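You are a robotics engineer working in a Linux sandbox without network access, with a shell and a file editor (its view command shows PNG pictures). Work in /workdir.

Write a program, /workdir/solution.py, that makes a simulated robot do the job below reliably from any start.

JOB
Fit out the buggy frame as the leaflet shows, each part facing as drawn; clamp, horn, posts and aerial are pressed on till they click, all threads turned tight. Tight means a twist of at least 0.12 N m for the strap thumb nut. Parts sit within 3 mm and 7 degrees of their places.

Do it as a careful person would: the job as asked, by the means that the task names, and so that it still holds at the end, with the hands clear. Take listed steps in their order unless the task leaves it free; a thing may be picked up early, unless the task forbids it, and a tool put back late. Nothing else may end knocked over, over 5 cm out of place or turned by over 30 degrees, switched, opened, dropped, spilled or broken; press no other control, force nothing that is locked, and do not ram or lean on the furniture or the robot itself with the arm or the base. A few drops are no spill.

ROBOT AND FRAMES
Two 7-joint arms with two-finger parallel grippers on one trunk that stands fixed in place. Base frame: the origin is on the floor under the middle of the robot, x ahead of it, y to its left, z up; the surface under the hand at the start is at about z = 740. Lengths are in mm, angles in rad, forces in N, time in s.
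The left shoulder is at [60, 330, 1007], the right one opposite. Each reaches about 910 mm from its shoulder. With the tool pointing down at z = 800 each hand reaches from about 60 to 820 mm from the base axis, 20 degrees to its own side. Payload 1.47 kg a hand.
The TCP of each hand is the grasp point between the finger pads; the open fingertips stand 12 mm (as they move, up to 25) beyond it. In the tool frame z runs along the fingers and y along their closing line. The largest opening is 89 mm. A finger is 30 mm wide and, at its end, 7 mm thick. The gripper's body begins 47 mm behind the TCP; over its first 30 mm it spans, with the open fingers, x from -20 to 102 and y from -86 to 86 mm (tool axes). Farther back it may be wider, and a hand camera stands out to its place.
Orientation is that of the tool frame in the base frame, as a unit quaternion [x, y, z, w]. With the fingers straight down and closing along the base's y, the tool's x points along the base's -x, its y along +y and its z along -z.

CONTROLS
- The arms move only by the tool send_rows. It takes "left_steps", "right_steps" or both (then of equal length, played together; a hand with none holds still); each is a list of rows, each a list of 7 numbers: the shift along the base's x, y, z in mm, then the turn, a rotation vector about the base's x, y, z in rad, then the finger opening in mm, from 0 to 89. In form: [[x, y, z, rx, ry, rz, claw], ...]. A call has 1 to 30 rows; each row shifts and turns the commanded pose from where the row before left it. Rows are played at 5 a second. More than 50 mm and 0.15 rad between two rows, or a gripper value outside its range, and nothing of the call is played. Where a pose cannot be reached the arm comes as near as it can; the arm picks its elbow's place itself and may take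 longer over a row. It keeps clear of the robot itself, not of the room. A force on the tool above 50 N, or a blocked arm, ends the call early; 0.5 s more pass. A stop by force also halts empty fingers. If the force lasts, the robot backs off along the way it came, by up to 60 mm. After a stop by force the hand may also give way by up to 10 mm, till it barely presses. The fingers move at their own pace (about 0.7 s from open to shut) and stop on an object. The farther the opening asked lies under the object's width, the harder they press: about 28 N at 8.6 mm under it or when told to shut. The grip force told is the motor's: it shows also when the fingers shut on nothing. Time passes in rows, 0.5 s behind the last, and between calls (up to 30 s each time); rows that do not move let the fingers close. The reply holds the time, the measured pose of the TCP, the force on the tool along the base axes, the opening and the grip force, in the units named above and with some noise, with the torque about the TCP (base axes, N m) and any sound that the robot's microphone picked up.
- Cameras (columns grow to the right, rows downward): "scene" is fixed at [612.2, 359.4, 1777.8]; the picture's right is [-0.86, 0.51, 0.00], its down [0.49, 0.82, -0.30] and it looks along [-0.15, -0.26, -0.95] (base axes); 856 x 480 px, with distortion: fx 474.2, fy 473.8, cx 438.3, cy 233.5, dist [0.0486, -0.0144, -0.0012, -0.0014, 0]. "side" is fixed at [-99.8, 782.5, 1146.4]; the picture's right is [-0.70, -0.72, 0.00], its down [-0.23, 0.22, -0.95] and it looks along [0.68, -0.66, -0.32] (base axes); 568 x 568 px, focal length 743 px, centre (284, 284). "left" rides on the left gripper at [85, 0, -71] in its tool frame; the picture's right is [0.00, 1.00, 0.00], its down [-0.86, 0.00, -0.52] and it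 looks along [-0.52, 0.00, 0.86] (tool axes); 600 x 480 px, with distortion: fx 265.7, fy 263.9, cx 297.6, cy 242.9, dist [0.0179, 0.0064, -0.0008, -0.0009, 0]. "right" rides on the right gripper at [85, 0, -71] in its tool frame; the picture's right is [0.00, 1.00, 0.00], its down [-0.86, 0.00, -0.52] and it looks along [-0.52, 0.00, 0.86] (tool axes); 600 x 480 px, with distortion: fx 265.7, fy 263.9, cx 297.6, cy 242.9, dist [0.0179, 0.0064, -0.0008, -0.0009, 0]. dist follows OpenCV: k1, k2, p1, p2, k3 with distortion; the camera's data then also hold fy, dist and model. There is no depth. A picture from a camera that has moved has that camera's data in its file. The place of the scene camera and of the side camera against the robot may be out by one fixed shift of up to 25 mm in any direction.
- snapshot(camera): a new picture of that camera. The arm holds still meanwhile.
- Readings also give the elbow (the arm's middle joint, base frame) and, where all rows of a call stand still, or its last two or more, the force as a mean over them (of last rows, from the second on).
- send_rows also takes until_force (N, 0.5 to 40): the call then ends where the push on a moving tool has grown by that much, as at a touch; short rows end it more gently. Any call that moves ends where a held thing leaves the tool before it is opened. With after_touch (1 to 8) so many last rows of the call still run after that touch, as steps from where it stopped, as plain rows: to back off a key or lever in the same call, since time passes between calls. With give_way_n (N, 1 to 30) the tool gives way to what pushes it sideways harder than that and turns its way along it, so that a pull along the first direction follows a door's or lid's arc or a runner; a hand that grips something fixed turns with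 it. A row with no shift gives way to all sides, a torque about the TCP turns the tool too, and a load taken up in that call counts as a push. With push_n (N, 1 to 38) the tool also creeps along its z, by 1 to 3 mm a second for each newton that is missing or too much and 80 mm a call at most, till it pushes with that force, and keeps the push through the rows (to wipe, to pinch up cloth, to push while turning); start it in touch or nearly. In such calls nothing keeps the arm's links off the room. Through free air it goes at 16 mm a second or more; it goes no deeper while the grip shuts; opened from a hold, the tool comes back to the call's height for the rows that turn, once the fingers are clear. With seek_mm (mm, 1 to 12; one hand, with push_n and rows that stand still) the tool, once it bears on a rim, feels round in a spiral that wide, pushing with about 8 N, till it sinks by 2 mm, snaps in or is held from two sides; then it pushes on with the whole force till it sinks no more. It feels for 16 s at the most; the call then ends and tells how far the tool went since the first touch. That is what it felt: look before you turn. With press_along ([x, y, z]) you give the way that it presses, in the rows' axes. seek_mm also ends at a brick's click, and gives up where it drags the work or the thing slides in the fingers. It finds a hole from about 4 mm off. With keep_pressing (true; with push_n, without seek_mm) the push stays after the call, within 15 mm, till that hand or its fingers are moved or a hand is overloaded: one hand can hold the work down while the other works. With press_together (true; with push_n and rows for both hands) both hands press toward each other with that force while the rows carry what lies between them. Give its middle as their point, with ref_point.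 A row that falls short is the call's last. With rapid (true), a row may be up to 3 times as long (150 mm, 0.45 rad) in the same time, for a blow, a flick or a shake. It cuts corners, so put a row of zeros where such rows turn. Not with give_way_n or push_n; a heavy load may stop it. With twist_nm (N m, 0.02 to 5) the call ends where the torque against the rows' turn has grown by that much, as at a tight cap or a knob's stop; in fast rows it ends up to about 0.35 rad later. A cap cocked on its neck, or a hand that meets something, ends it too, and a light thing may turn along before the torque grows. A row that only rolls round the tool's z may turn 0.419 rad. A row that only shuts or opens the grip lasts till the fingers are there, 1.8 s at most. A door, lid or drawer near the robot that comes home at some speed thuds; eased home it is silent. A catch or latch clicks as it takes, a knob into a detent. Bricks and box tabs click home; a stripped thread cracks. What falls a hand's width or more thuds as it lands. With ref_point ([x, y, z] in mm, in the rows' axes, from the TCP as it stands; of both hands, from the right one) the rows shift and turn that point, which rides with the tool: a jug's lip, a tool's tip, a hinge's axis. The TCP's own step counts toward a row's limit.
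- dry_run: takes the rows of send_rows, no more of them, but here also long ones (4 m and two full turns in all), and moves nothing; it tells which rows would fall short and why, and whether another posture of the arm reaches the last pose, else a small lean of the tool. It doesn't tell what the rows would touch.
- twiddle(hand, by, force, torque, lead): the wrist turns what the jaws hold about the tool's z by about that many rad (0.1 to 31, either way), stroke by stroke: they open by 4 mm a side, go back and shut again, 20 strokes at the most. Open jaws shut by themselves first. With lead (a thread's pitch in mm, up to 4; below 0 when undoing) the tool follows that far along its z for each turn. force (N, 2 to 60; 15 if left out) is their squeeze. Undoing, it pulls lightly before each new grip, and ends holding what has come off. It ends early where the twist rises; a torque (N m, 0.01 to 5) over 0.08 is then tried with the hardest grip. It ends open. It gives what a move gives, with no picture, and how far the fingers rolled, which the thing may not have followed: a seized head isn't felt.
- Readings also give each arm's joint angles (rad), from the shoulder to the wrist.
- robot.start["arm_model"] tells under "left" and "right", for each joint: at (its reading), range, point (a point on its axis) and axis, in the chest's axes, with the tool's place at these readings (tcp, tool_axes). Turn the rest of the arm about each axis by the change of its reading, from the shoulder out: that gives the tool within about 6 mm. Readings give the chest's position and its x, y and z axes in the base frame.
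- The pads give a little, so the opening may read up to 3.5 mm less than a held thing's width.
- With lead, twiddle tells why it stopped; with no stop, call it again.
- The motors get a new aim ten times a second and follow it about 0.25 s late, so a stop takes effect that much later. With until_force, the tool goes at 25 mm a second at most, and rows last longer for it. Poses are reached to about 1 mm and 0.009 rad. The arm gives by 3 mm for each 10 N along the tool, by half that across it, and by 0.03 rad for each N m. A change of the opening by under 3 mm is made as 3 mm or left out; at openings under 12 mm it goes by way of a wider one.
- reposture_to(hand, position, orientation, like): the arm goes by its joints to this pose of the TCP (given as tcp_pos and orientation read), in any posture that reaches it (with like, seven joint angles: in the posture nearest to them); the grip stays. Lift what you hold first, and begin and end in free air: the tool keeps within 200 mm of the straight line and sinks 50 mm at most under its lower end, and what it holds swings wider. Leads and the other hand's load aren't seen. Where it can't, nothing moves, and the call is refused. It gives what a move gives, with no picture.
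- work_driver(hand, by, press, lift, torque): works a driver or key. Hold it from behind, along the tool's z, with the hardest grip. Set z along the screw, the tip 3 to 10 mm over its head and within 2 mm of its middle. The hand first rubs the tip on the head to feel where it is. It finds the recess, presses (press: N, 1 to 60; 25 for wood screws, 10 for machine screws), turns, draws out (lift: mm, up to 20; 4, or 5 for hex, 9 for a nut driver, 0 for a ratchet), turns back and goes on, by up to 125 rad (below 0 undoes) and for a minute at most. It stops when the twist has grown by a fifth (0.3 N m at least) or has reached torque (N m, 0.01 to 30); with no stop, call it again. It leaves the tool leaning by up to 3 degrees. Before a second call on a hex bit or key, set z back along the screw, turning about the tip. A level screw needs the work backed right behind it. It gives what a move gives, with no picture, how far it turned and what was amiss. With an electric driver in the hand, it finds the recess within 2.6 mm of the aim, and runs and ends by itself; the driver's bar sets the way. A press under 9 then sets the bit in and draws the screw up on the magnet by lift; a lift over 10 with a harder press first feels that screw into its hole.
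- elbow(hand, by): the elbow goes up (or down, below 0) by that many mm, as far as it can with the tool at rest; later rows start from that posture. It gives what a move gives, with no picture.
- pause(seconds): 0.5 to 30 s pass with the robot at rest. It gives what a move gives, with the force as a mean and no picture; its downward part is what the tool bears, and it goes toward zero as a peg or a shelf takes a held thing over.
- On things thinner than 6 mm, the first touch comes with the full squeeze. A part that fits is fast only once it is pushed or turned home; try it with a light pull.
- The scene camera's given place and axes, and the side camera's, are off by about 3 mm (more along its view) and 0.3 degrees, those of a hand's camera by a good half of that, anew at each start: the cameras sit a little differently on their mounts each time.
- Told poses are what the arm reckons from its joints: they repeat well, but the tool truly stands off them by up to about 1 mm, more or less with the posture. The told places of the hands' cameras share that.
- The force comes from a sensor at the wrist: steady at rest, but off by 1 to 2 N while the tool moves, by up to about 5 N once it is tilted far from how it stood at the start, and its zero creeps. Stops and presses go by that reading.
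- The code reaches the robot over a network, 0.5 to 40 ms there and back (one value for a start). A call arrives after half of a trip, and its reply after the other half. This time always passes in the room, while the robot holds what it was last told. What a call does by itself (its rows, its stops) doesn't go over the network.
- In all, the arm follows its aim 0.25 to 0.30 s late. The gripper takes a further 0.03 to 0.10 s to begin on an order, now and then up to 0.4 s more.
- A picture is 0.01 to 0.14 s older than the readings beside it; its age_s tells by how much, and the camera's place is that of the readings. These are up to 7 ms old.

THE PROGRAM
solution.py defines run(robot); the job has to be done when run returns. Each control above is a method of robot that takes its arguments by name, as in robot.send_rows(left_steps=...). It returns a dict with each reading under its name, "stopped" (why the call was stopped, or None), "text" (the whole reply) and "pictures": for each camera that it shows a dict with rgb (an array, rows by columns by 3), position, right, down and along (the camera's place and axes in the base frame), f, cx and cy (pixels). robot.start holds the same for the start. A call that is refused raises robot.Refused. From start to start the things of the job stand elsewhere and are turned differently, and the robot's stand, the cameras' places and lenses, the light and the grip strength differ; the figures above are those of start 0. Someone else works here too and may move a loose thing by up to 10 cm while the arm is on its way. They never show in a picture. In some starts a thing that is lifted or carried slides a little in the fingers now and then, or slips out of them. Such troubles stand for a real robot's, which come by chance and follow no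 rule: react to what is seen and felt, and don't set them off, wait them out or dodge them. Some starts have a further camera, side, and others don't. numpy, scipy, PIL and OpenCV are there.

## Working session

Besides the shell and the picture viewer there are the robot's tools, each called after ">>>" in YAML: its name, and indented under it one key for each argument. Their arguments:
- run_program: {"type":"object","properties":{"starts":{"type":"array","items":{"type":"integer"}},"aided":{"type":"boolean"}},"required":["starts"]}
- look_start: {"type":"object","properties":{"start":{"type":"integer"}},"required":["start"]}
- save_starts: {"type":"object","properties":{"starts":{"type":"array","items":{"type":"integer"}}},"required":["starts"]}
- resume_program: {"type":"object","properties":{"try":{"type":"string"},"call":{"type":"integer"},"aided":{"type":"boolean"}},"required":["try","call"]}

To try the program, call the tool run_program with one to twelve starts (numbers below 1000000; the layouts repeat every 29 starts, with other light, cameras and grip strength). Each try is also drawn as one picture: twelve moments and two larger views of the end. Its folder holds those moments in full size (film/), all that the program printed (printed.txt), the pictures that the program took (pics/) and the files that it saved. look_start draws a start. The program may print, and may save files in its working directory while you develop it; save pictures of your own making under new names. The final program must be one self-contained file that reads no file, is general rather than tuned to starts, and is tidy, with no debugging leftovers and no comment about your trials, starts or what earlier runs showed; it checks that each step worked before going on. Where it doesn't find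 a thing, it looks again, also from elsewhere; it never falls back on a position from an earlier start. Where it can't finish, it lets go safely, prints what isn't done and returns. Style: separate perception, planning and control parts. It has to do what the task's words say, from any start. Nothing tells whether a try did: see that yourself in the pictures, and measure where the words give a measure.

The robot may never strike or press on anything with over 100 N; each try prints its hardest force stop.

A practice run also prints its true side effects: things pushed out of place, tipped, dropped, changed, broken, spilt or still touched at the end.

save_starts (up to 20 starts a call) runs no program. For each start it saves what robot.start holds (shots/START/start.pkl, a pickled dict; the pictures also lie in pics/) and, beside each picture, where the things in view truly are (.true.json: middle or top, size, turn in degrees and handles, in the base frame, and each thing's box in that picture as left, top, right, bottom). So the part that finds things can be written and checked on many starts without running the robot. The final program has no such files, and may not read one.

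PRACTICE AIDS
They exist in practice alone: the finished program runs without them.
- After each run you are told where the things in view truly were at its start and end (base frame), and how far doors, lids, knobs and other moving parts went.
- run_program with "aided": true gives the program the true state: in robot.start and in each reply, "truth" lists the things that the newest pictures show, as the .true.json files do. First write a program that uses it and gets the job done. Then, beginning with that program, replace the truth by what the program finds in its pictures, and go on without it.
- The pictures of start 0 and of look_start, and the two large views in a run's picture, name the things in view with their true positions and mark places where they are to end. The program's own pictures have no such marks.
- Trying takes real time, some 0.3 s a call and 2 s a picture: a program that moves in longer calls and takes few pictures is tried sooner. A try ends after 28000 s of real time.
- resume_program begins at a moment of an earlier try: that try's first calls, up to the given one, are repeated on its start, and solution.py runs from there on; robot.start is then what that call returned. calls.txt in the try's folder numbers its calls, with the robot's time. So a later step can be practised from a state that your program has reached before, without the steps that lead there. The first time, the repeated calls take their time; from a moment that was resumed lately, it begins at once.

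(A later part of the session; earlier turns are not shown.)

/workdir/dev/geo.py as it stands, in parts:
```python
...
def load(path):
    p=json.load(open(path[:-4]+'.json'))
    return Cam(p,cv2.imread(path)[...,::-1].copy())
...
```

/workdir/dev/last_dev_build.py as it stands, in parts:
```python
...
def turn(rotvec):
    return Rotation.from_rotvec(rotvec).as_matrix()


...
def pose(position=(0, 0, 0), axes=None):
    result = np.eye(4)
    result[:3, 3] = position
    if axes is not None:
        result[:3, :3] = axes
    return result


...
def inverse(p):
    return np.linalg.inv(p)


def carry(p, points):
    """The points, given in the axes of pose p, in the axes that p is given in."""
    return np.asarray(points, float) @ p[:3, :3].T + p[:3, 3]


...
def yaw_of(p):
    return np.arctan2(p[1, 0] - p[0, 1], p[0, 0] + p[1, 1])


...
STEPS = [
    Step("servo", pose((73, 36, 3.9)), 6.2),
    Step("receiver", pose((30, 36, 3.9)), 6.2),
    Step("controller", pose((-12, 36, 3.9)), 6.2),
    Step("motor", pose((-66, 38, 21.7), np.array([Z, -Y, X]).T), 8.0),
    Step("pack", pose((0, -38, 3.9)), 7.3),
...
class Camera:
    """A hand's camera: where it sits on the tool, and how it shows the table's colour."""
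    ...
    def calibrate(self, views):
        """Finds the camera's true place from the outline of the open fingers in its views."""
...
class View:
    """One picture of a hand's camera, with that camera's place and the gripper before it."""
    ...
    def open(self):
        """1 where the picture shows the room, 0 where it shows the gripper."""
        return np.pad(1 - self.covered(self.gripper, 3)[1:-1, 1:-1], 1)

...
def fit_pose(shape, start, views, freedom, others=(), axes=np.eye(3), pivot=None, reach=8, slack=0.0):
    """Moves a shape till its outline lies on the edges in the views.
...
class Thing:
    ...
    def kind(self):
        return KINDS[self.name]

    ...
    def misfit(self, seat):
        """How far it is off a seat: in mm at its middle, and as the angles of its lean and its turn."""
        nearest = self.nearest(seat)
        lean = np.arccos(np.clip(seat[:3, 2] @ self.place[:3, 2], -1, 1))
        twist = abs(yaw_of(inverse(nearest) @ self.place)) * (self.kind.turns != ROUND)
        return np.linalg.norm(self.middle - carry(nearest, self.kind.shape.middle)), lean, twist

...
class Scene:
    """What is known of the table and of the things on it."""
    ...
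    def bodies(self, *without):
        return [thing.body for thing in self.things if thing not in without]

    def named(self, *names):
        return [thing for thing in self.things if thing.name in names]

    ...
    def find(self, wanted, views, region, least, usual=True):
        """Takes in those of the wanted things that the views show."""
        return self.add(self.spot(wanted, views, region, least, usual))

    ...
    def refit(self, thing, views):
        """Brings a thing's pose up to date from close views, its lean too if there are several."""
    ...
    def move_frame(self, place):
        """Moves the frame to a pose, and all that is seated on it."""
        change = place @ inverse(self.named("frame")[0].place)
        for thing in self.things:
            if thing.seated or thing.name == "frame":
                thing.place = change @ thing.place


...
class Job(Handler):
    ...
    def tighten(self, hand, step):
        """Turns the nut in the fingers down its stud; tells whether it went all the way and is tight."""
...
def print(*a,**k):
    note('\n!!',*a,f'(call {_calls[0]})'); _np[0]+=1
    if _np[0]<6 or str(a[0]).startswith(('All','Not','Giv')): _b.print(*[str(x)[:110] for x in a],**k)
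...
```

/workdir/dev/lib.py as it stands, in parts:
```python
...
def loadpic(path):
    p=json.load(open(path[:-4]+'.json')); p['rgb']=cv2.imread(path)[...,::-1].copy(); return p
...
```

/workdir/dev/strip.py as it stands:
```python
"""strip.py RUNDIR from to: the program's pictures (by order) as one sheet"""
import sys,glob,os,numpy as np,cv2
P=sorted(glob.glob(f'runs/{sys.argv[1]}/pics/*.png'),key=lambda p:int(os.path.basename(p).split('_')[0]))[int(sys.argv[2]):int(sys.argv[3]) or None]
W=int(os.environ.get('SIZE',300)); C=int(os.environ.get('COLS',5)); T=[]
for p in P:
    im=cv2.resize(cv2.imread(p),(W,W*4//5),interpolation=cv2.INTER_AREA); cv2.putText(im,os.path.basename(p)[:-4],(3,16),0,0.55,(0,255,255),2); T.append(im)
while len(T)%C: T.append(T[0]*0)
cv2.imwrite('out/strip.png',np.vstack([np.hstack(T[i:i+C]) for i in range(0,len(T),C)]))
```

View /workdir/runs/048_start219/film.png

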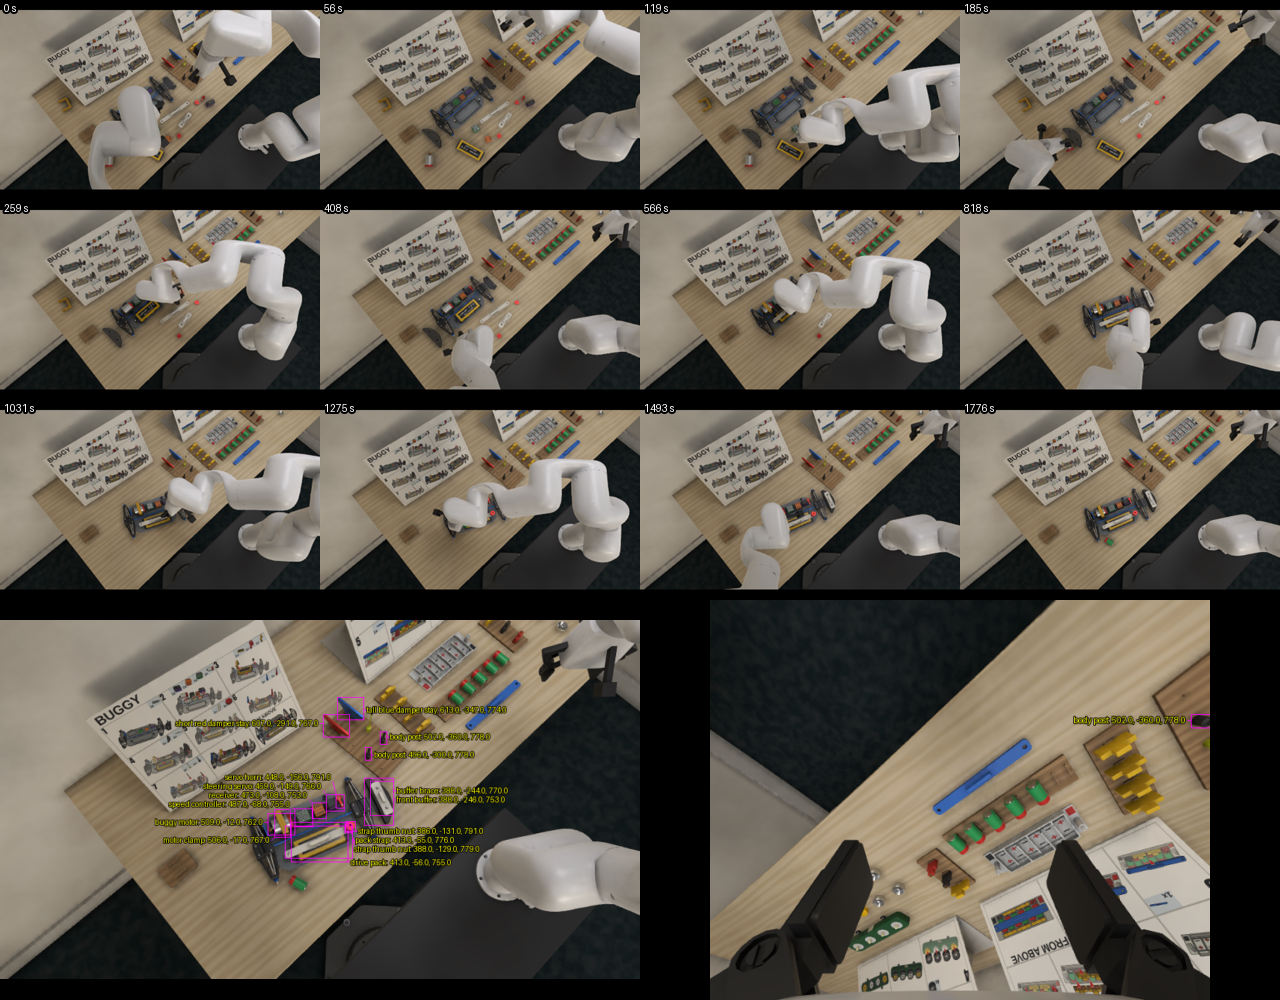

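```bash
cd /workdir; ls runs/048_start219/pics | grep png | sort -n | awk -F_ '{printf "%d:%s ", NR-1, $1}' | tr ' ' '\n' | awk -F: '$2>640 && $2<900' | tr '\n' ' '; ls runs/048_start219/pics | tail -3; sed -n 640,700p runs/048_start219/calls.txt | awk '{printf "%s:%s:%s ", $1,$2,substr($4,1,5)}'
```

```text
138:650 139:654 140:662 141:665 142:668 143:675 144:678 145:680 146:682 147:684 148:694 149:701 150:705 151:709 152:712 153:715 154:722 155:726 156:729 157:732 158:739 159:743 160:747 161:751 162:754 163:757 164:760 165:763 166:766 167:770 168:773 169:776 170:779 171:785 172:789 173:792 174:797 175:802 176:813 177:816 178:821 179:824 180:827 181:830 182:833 183:836 184:842 185:845 186:853 187:856 188:859 189:862 190:865 191:868 192:871 193:874 194:880 195:884 196:886 197:898 996_right.png
999_right.json
999_right.png
640:832.3:send_ 641:833.4:send_ 642:834.4:send_ 643:902.2:twidd 644:902.2:snaps 645:903.3:send_ 646:978.3:twidd 647:980.2:send_ 648:981.4:send_ 649:982.9:send_ 650:982.9:snaps 651:984.0:elbow 652:984.1:dry_r 653:985.2:send_ 654:985.2:snaps 655:986.4:elbow 656:986.4:dry_r 657:989.0:send_ 658:989.0:snaps 659:993.3:dry_r 660:995.2:send_ 661:995.3:snaps 662:995.8:dry_r 663:997.0:send_ 664:997.0:snaps 665:997.1:dry_r 666:1003.7:send_ 667:1008.4:send_ 668:1010.0:elbow 669:1010.1:dry_r 670:1013.6:send_ 671:1013.6:snaps 672:1018.9:elbow 673:1018.9:dry_r 674:1020.0:send_ 675:1020.1:snaps 676:1020.7:dry_r 677:1022.2:send_ 678:1022.2:snaps 679:1022.4:dry_r 680:1026.1:send_ 681:1026.1:snaps 682:1030.7:dry_r 683:1037.2:send_ 684:1042.0:send_ 685:1042.0:dry_r 686:1046.6:send_ 687:1046.6:snaps 688:1047.9:elbow 689:1048.0:dry_r 690:1049.5:send_ 691:1049.5:snaps 692:1050.7:elbow 693:1050.8:dry_r 694:1054.5:send_ 695:1054.5:snaps 696:1061.0:elbow 697:1061.1:dry_r 698:1062.4:send_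 699:1062.4:snaps 700:1063.1:dry_r 
```

```bash
cd /workdir; SIZE=300 COLS=6 python3 dev/strip.py 048_start219 132 168
```

```text
(no output)
```

View /workdir/out/strip.png

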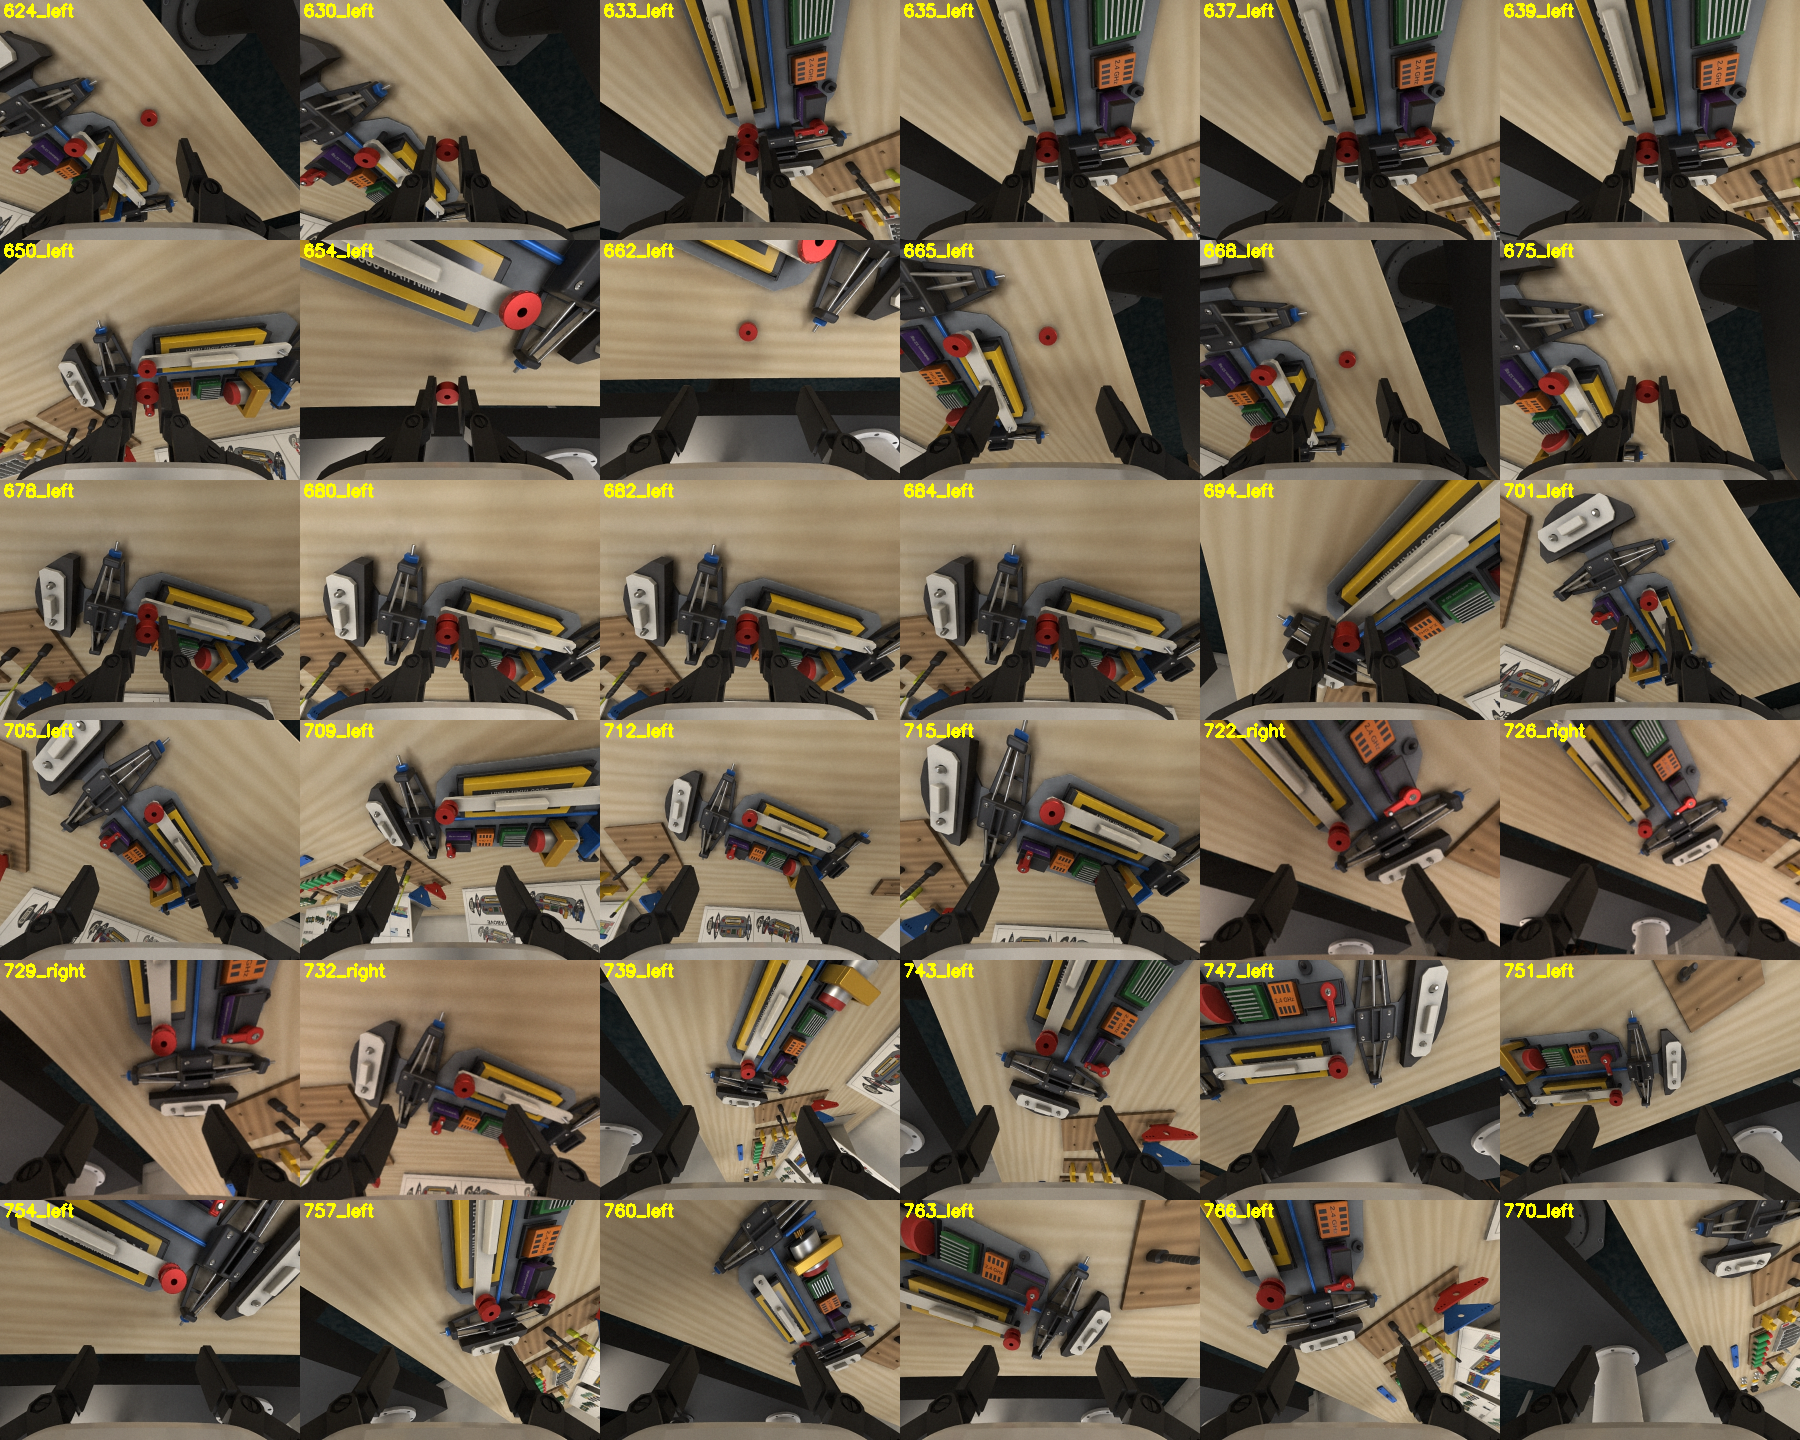

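```bash
cd /workdir; SIZE=300 COLS=6 python3 dev/strip.py 048_start219 102 132; sed -n 520,643p runs/048_start219/calls.txt | awk '{printf "%s:%s:%s ", $1,$2,substr($4,1,2)}'; cat runs/048_start219/printed.txt | head -8; cat runs/048_start219/pics/624_left.json | head -c 900
```

```text
520:685.5:se 521:685.5:sn 522:686.6:dr 523:688.2:se 524:688.2:sn 525:689.3:se 526:692.3:se 527:693.4:se 528:694.7:se 529:695.7:se 530:695.7:sn 531:695.8:dr 532:698.6:se 533:698.6:sn 534:698.8:dr 535:700.5:se 536:700.5:sn 537:702.4:se 538:702.5:dr 539:704.5:se 540:704.5:sn 541:705.6:se 542:705.6:sn 543:706.7:se 544:706.7:sn 545:707.8:se 546:708.8:se 547:709.7:se 548:710.6:se 549:711.9:se 550:712.0:dr 551:712.9:se 552:712.9:sn 553:714.1:se 554:714.2:dr 555:715.7:se 556:715.7:sn 557:716.8:se 558:716.9:dr 559:720.9:se 560:720.9:sn 561:722.7:se 562:725.6:se 563:728.0:se 564:729.1:se 565:730.8:se 566:731.0:dr 567:734.3:se 568:734.3:sn 569:734.5:dr 570:738.2:se 571:738.2:sn 572:740.8:dr 573:744.5:se 574:744.6:dr 575:751.2:se 576:754.9:se 577:754.9:sn 578:756.1:se 579:759.0:se 580:760.2:se 581:761.5:se 582:762.4:se 583:762.5:sn 584:762.6:dr 585:768.4:se 586:768.4:sn 587:769.5:se 588:769.5:sn 589:770.6:se 590:770.6:sn 591:771.7:se 592:771.7:sn 593:772.8:se 594:773.7:se 595:774.7:se 596:775.8:se 597:777.1:se 598:778.4:el 599:778.5:dr 600:785.0:se 601:787.0:se 602:787.0:sn 603:788.1:se 604:788.3:dr 605:794.4:se 606:794.4:sn 607:796.3:se 608:798.6:se 609:800.6:se 610:801.7:se 611:803.3:se 612:803.3:dr 613:804.3:se 614:804.3:sn 615:804.4:dr 616:808.1:se 617:808.2:sn 618:810.8:dr 619:811.8:se 620:811.8:sn 621:812.9:se 622:815.9:se 623:817.0:se 624:818.3:se 625:819.3:se 626:819.3:sn 627:819.4:dr 628:821.8:se 629:821.8:sn 630:822.9:se 631:822.9:sn 632:824.0:se 633:824.1:sn 634:825.2:se 635:825.2:sn 636:826.3:se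 637:827.3:se 638:828.2:se 639:829.1:se 640:832.3:se 641:833.4:se 642:834.4:se 643:902.2:tw motor: the motor is not where it was
horn: the horn is not home
nut: the nut does not go into its seat
nut: the right hand fell short
nut: the frame is not where it was
nut: the nut is no longer square in the fingers
nut: the nut moved in the fingers
nut: the nut is no longer square in the fingers
{"position": [270.4, -136.2, 900.6], "right": [-0.6906, 0.7233, -0.0058], "down": [0.6161, 0.5924, 0.5192], "along": [0.3789, 0.3549, -0.8547], "f": 265.7, "cx": 297.6, "cy": 242.9, "fy": 263.9, "dist": [0.0179, 0.0064, -0.0008, -0.0009, 0], "model": "radial", "age_s": 0.025}
```

View /workdir/out/strip.png

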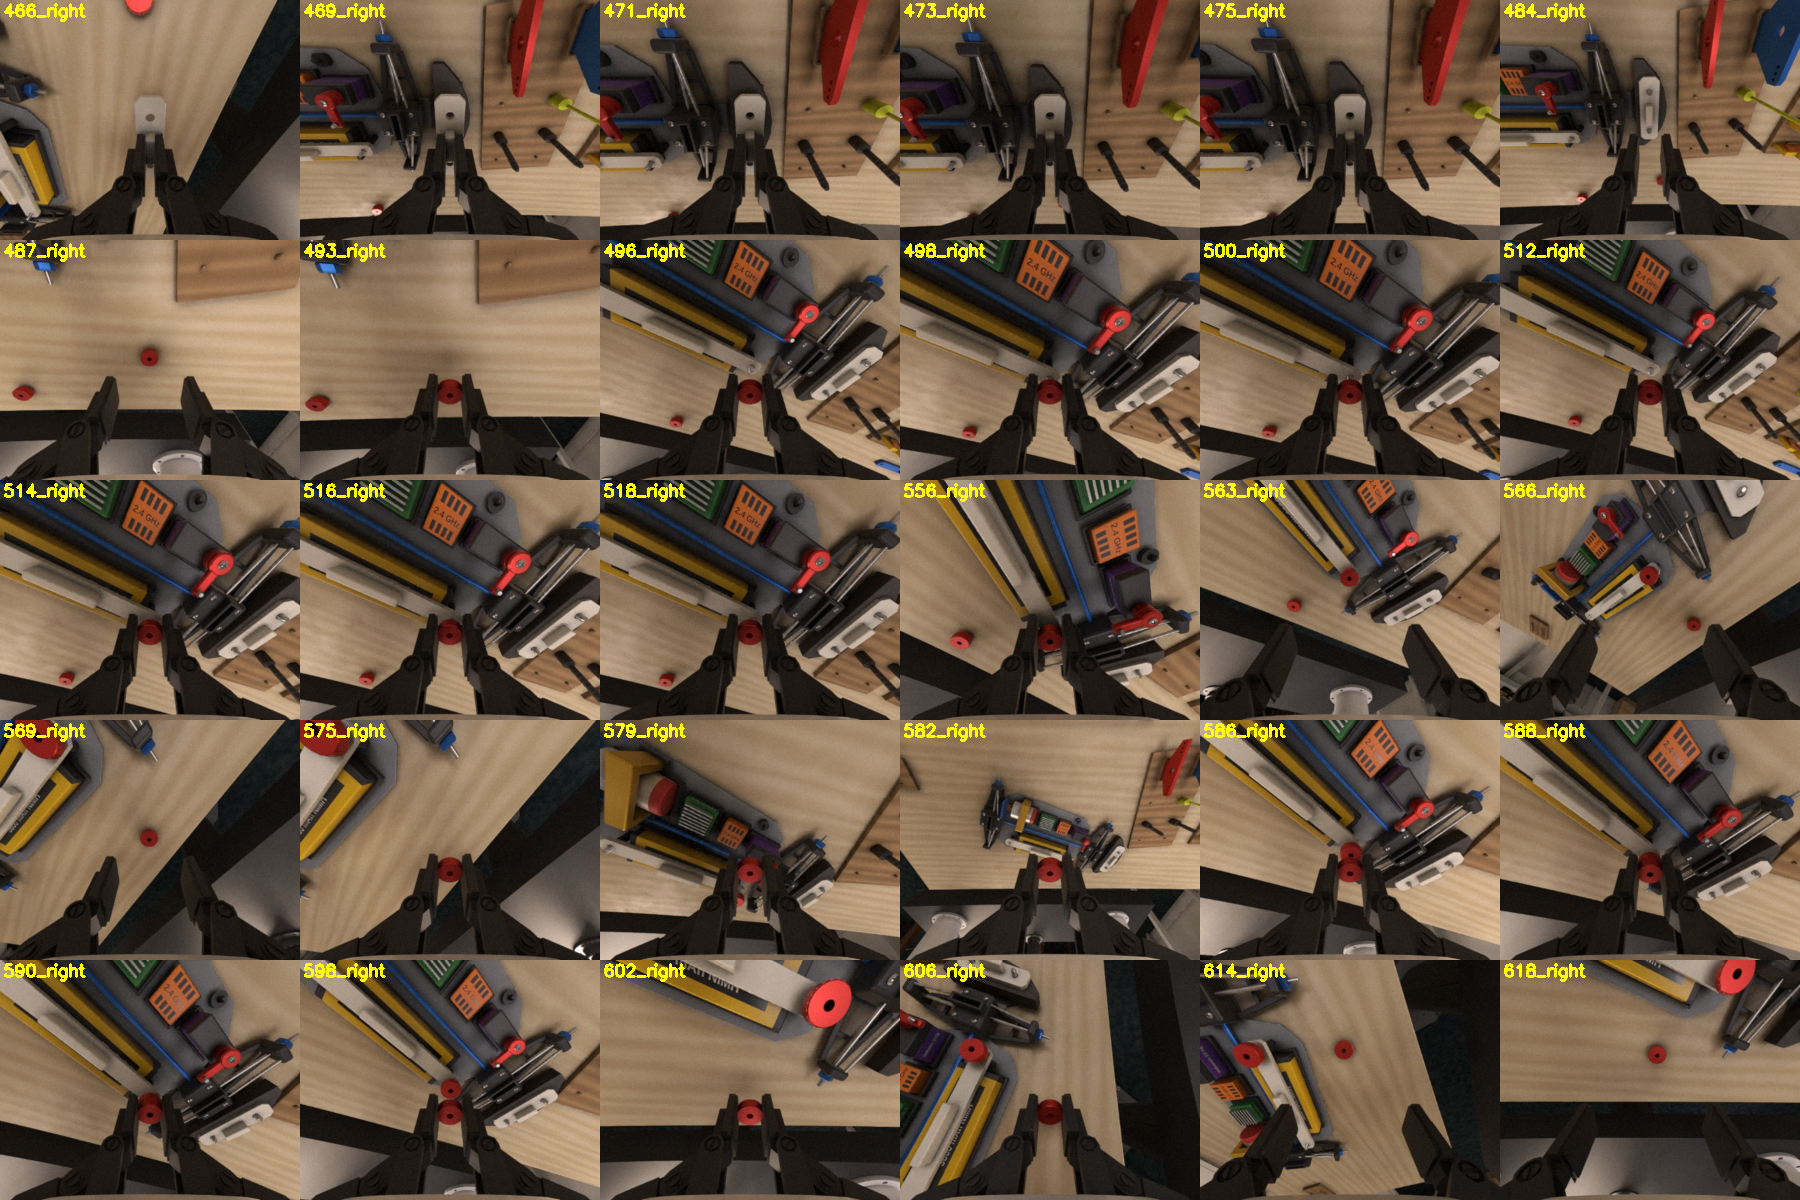

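```bash
cd /workdir
SIZE=300 COLS=5 python3 dev/strip.py 048_start213 16 26; python3 - <<'EOF'
import json,glob,os
P=sorted(glob.glob('/workdir/runs/048_start213/pics/*.json'),key=lambda p:int(os.path.basename(p).split('_')[0]))
for p in P[16:24]:
    d=json.load(open(p)); print(os.path.basename(p),d['position'],d['along'])
EOF
sed -n 38,66p runs/048_start213/calls.txt | awk '{printf "%s:%s:%s ", $1,$2,substr($4,1,2)}'
```

```text
039_right.json [409.9, 160.3, 906.0] [-0.1034, -0.5042, -0.8574]
046_right.json [409.0, 160.2, 892.0] [-0.1097, -0.5066, -0.8552]
054_right.json [462.6, 134.7, 974.7] [-0.0056, -0.5146, -0.8574]
058_right.json [338.9, 47.3, 957.6] [0.6302, -0.0892, -0.7713]
067_left.json [503.2, -21.8, 978.3] [-0.2541, 0.4482, -0.8571]
071_left.json [431.1, 176.7, 990.8] [-0.2788, -0.1327, -0.9511]
074_left.json [410.4, -173.7, 978.2] [0.0037, 0.5169, -0.8561]
078_left.json [643.3, 68.5, 978.1] [-0.2568, 0.444, -0.8584]
38:79.9:se 39:80.1:dr 40:81.5:se 41:82.5:se 42:82.6:dr 43:83.7:se 44:83.7:sn 45:84.0:dr 46:86.5:se 47:86.6:sn 48:87.0:dr 49:93.6:se 50:97.9:se 51:99.1:el 52:99.2:dr 53:103.3:se 54:103.3:sn 55:103.5:dr 56:106.1:se 57:106.1:sn 58:106.3:dr 59:109.7:se 60:109.7:sn 61:110.0:dr 62:112.3:se 63:112.4:sn 64:112.6:dr 65:114.7:se 66:114.7:sn 
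```

View /workdir/out/strip.png

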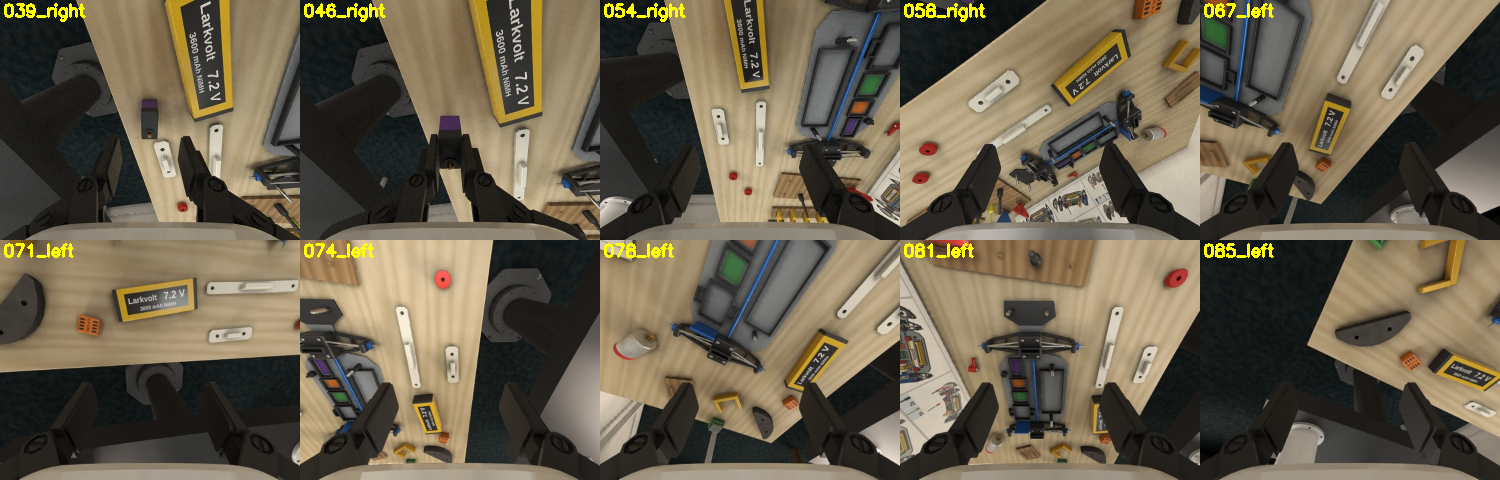

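```bash
cd /workdir; ls runs/048_start217/pics/*.png | wc -l; python3 - <<'EOF'
import json,glob,os
P=sorted(glob.glob('/workdir/runs/048_start217/pics/*.png'),key=lambda p:int(os.path.basename(p).split('_')[0]))
print([ (i,os.path.basename(p)[:-4]) for i,p in enumerate(P) if i%10==0])
EOF
grep -n twiddle runs/048_start217/calls.txt
```

```text
255
[(0, '000_scene'), (10, '026_right'), (20, '058_right'), (30, '109_left'), (40, '154_left'), (50, '202_right'), (60, '256_right'), (70, '329_left'), (80, '386_left'), (90, '433_left'), (100, '487_right'), (110, '543_right'), (120, '631_right'), (130, '690_right'), (140, '741_right'), (150, '785_right'), (160, '822_right'), (170, '857_right'), (180, '896_right'), (190, '934_right'), (200, '967_right'), (210, '1002_right'), (220, '1038_right'), (230, '1073_right'), (240, '1112_right'), (250, '1153_right')]
411:411 660.2 s twiddle
414:414 736.9 s twiddle
471:471 888.7 s twiddle
474:474 965.5 s twiddle
```

View /workdir/runs/048_start217/film.png

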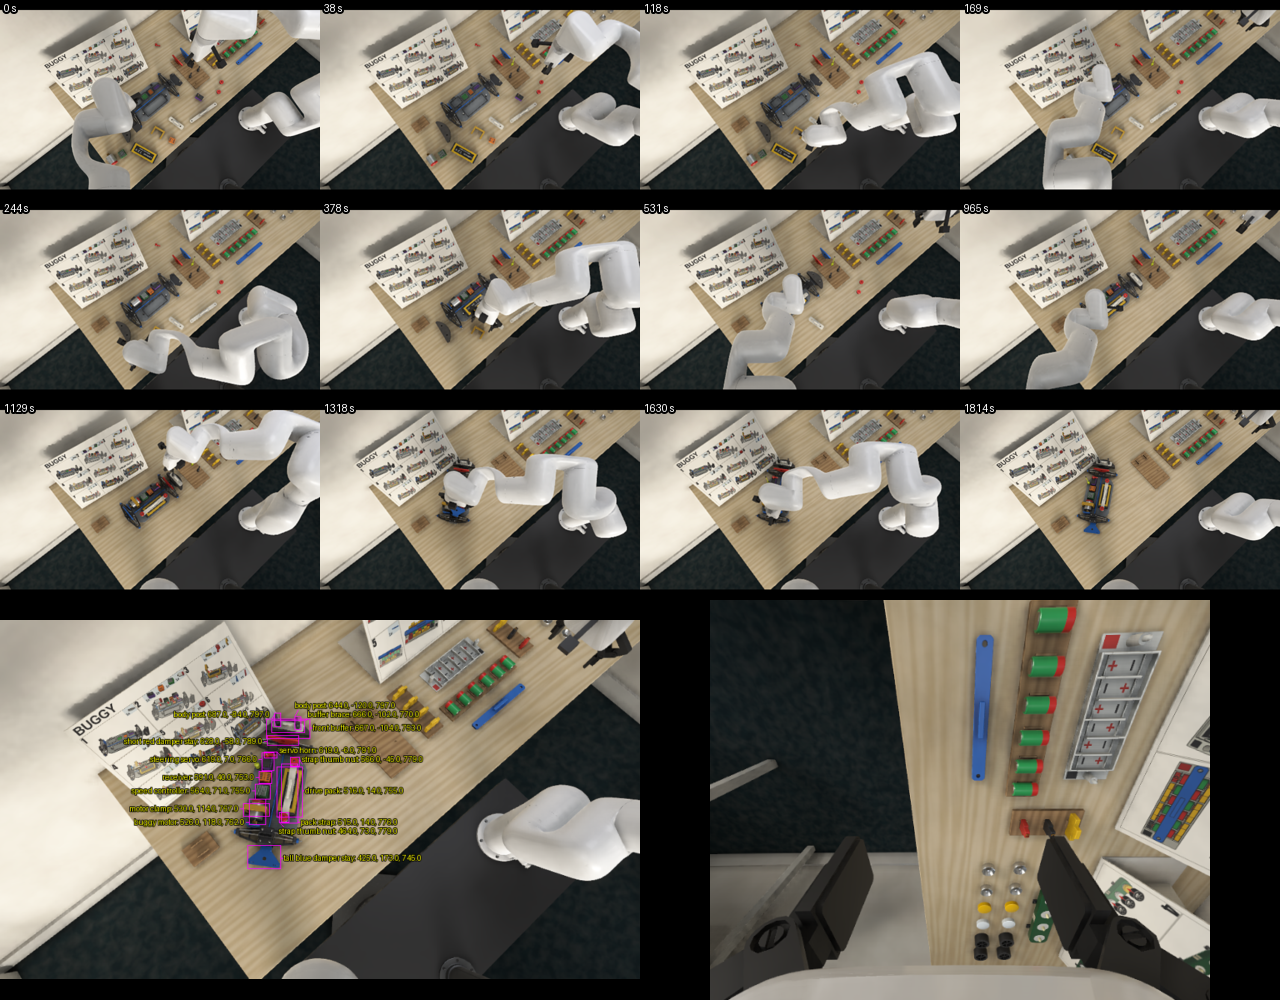

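```bash
cd /workdir; SIZE=300 COLS=6 python3 dev/strip.py 048_start217 133 163
```

```text
(no output)
```

View /workdir/out/strip.png

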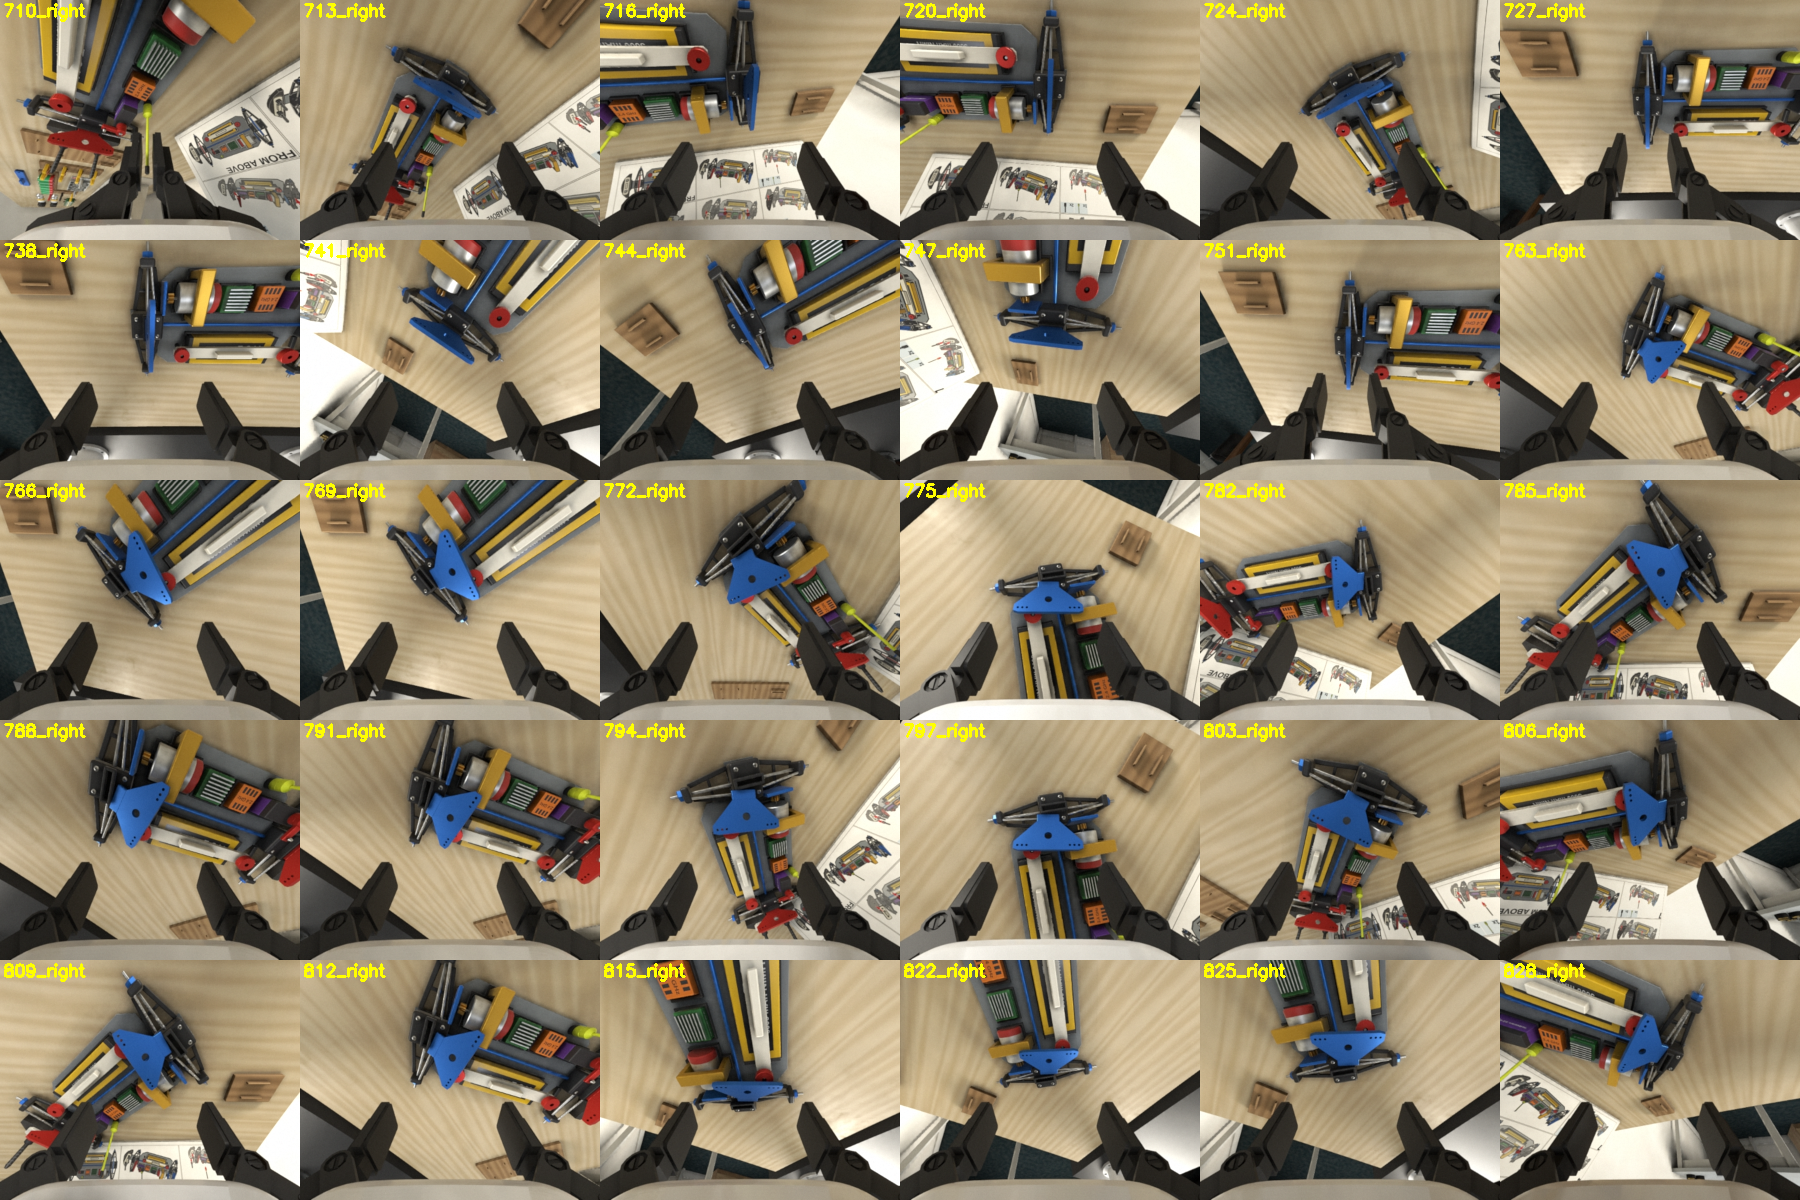

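```bash
cd /workdir; sed -n 1,128p dev/src/c_vision.py; sed -n 655,720p runs/048_start217/calls.txt | awk '{printf "%s:%s:%s ", $1,$2,substr($4,1,2)}'
```

```text
# ======================================================================================
# Perception
# ======================================================================================

class Camera:
    """A hand's camera: where it sits on the tool, and how it shows the table's colour."""

    def __init__(self):
        self.mount = pose((85, 0, -70.7), turn(-0.5433 * Y) @ turn(np.pi / 2 * Z))
        self.table = np.array([157.0, 140.0, 108.0])
        self.window = 0.13

    def balanced(self, rgb):
        """The picture with the table top brought to its usual colour."""
        some = rgb[:440:4, ::4].reshape(-1, 3) + 1.0
        off = np.abs(some / some[:, 1:2] - self.table / self.table[1]).max(1)
        table = some[(off < self.window) & (some[:, 1] > 70)]
        if len(table) > 300:
            brightness = np.median(table[:, 1])
            if self.window > 0.1:
                self.table, self.window = np.median(table, 0), 0.05
            self.table = self.table * brightness / self.table[1]
        return (rgb * (COLOURS[0] / self.table)).astype(np.float32)

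    def calibrate(self, views):
        """Finds the camera's true place from the outline of the open fingers in its views."""
        fingers = merged(gripper_bodies(np.eye(4), np.mean([view.opening for view in views])))
        still = [copy.copy(view) for view in views]
        for view in still:
            view.place = self.mount
        fit = fit_pose(fingers, np.eye(4), still, (2.5, 2.5, 2.5, 0.003, 0.003, 0.003),
                       pivot=self.mount[:3, 3], reach=14)
        self.mount = inverse(fit.place) @ self.mount
        for view in views:
            view.place = view.tool @ self.mount


def colour_distance(rgb, name):
    """How far pixels are from a colour of the palette, allowing for shade and, if it is vivid, for sheen."""
    colour, darkest, brightest = PALETTE[name]
    colour, sheen = np.float32(colour), 0
    if name in VIVID:
        pale = 1 - colour * colour.sum() / (colour @ colour)
        sheen = np.clip(rgb @ (pale / (pale @ pale)), 0, 50)
        rgb = rgb - sheen[..., None]
    miss = rgb - np.clip(rgb @ (colour / (colour @ colour)), darkest, brightest)[..., None] * colour
    return np.sqrt(np.einsum("ijk,ijk->ij", miss, miss)) + 0.2 * sheen


class View:
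    """One picture of a hand's camera, with that camera's place and the gripper before it."""

    def __init__(self, picture, camera, tool, opening):
        self.rgb = camera.balanced(np.asarray(picture["rgb"]))
        self.focal = np.array([picture["f"], picture.get("fy", picture["f"])])
        self.centre = np.array([picture["cx"], picture["cy"]])
        self.lens = np.array(picture.get("dist", np.zeros(5)), float)
        self.tool = tool
        self.place = self.tool @ camera.mount
        self.opening = opening
        self.gripper = gripper_bodies(self.tool, opening)

    @property
    def eye(self):
        return self.place[:3, 3]

    def project(self, points):
        local = (points - self.eye) @ self.place[:3, :3]
        depth = np.maximum(local[..., 2], 1.0)
        x, y = local[..., 0] / depth, local[..., 1] / depth
        k1, k2, p1, p2, k3 = self.lens
        r2 = np.minimum(x * x + y * y, 3.0)
        radial = 1 + r2 * (k1 + r2 * (k2 + r2 * k3))
        bent = np.stack([x * radial + 2 * p1 * x * y + p2 * (r2 + 2 * x * x),
                         y * radial + 2 * p2 * x * y + p1 * (r2 + 2 * y * y)], -1)
        return bent * self.focal + self.centre

    def rays(self, pixels):
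        plain = ((np.asarray(pixels, float) - self.centre) / self.focal).reshape(-1, 1, 2)
        plain = cv2.undistortPoints(plain, np.eye(3), self.lens).reshape(-1, 2)
        return unit(np.c_[plain, np.ones(len(plain))]) @ self.place[:3, :3].T

    def holds(self, pixels, margin=2):
        size = np.array(self.rgb.shape[1::-1])
        return np.all((pixels >= margin) & (pixels <= size - 1 - margin), -1)

    def sample(self, pixels, image=None, mode=cv2.INTER_CUBIC):
        pixels = np.asarray(pixels, np.float32)
        return cv2.remap(self.rgb if image is None else image, pixels[..., 0], pixels[..., 1], mode,
                         borderMode=cv2.BORDER_REPLICATE)

    def covered(self, bodies, margin, colours=PALETTE):
        """The pixels that these colours of the bodies (shape, pose) cover, and so many more round them."""
        mask = np.zeros(self.rgb.shape[:2], np.uint8)
        for shape, place in bodies:
            for solid in shape.solids:
                corners = carry(place, np.vstack([solid.bottom, solid.top]))
                corners = corners[(corners - self.eye) @ self.place[:3, 2] > 3]
                if len(corners) and solid.colour in colours:
                    hull = cv2.convexHull(np.clip(self.project(corners), -9999, 9999).astype(np.int32))
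                    cv2.fillConvexPoly(mask, hull, 1)
        return cv2.dilate(mask, np.ones((2 * margin + 1,) * 2, np.uint8)).astype(np.float32)

    def open(self):
        """1 where the picture shows the room, 0 where it shows the gripper."""
        return np.pad(1 - self.covered(self.gripper, 3)[1:-1, 1:-1], 1)

    def _matches(self):
        smooth = cv2.GaussianBlur(self.rgb, (0, 0), 0.6)
        distances = [colour_distance(smooth, name) for name in PALETTE]
        nearest, softness = functools.reduce(np.minimum, distances), 3 + 0.045 * smooth.max(-1)
        return {name: np.uint8(255 * np.exp((nearest - distance) / softness))
                for name, distance in zip(PALETTE, distances)}

    def match(self, name):
        """How much each pixel looks like a colour of the palette, from 0 to 1."""
        return self._matches[name] * np.float32(1 / 255)

    def read(self, image, points):
        """The values of an image of this view at a grid of points in the room."""
        return self.sample(self.project(points), image, cv2.INTER_LINEAR)


def cast(bodies, origin, rays):
    """First hits of rays on bodies (shape, pose): distance, colour and the body's number."""
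    depth = np.full(len(rays), np.inf)
655:1189.0:se 656:1190.0:se 657:1191.6:se 658:1191.6:sn 659:1191.8:dr 660:1193.4:se 661:1193.5:sn 662:1194.0:dr 663:1196.6:se 664:1196.6:sn 665:1198.3:el 666:1198.4:dr 667:1200.0:se 668:1200.0:sn 669:1201.1:el 670:1201.2:dr 671:1205.2:se 672:1205.2:sn 673:1206.1:dr 674:1208.5:se 675:1208.5:sn 676:1209.8:se 677:1212.8:se 678:1214.0:se 679:1215.1:se 680:1216.5:se 681:1218.3:se 682:1219.5:se 683:1221.1:se 684:1221.2:dr 685:1222.4:se 686:1222.4:sn 687:1223.2:dr 688:1225.8:se 689:1225.8:sn 690:1226.8:dr 691:1228.8:se 692:1228.8:sn 693:1229.0:dr 694:1231.5:se 695:1231.6:sn 696:1233.5:el 697:1233.6:dr 698:1236.8:se 699:1236.8:sn 700:1238.1:se 701:1241.1:se 702:1242.5:se 703:1245.4:se 704:1246.3:se 705:1248.1:se 706:1249.1:se 707:1250.7:se 708:1250.8:dr 709:1252.0:se 710:1252.0:sn 711:1252.9:dr 712:1255.5:se 713:1255.5:sn 714:1257.5:dr 715:1258.5:se 716:1258.5:sn 717:1258.7:dr 718:1262.1:se 719:1262.1:sn 720:1263.9:dr 
```

```bash
cd /workdir; cat > dev/offl.py <<'EOF'
"""views from a final run's pictures"""
from lib import *
def pics(run): return sorted(glob.glob(f'/workdir/runs/{run}/pics/*.png'),key=lambda p:int(os.path.basename(p).split('_')[0]))
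def tool_of(p):
    cam=pose(p['position'],Rotation.from_matrix(np.array([p['right'],p['down'],p['along']]).T).as_matrix())
    return cam@inverse(TOLD)
TOLD=pose((85, 0, -70.7), turn(-0.5433 * Y) @ turn(np.pi / 2 * Z))
class Run:
    def __init__(s,run):
        s.P=[p for p in pics(run) if not os.path.basename(p).startswith('000')]; s.cams={'left':Camera(),'right':Camera()}; s.survey=[]
        for side in s.cams:
            own=[s.view(int(os.path.basename(p).split('_')[0])) for p in s.P[:12] if side in p]
            s.cams[side].calibrate(own); s.survey+=own
    def view(s,n,opening=88.8):
        path=next(p for p in s.P if int(os.path.basename(p).split('_')[0])==n); p=loadpic(path)
        return View(p,s.cams['left' if 'left' in path else 'right'],tool_of(p),opening)
EOF
cat > dev/t_217.py <<'EOF'
from offl import *
R=Run('048_start217'); sc=Scene(R.survey,740.); sc.find(['frame'],R.survey,sc.top,0.45); f=sc.named('frame')[0]
for st in STEPS: sc.things.append(Thing(st.name,f.place@st.seat,1,True))
print(f.place[:3,3],np.degrees(yaw_of(f.place)))
stay=sc.named('tall stay')[0]
for group in ([713],[713,716],[720,724],[738],[738,741],[744,747]):
    V=[R.view(n) for n in group]
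    for k in range(2):
        fit=fit_pose(f.kind.shape,f.place,V[:1],3*np.array([1,1,.2,.001,.001,.006]),[V[0].gripper+sc.bodies(f)],pivot=carry(inverse(f.place),stay.middle),reach=15); sc.move_frame(fit.place)
    seat=sc.seat(STEPS[12]); stay.place=seat; ok=sc.refit(stay,V); off,lean,tw=stay.misfit(seat)
    print(group,round(fit.share,2),ok,round(stay.score,2),(inverse(seat)@stay.place)[:3,2:].T.round(2).tolist(),round(off,1),round(np.degrees(lean),1),round(np.degrees(tw),1))
EOF
cd dev; export OMP_NUM_THREADS=1 OPENBLAS_NUM_THREADS=1; timeout 300 python3 t_217.py
```

```text
[480.294   5.324 739.949] -90.09587277374732
[713] 0.64 True 0.75 [[0.0, -0.0, 1.0], [-11.81, 0.28, -0.71]] 11.8 0.1 0.3
[713, 716] 0.6 True 0.7 [[0.0, -0.0, 1.0], [-12.06, 0.57, -0.61]] 12.1 0.2 0.1
[720, 724] 0.57 True 0.84 [[-0.0, -0.0, 1.0], [-11.66, 0.44, -0.62]] 11.7 0.2 0.2
[738] 0.48 True 0.9 [[0.0, -0.0, 1.0], [-1.88, -1.4, -0.01]] 2.3 0.0 0.3
[738, 741] 0.47 True 0.82 [[0.12, -0.01, 0.99], [-10.07, -0.04, -0.36]] 6.9 7.1 0.3
[744, 747] 0.41 True 0.9 [[0.14, -0.0, 0.99], [-12.03, 0.47, -0.87]] 8.5 8.0 0.1
```

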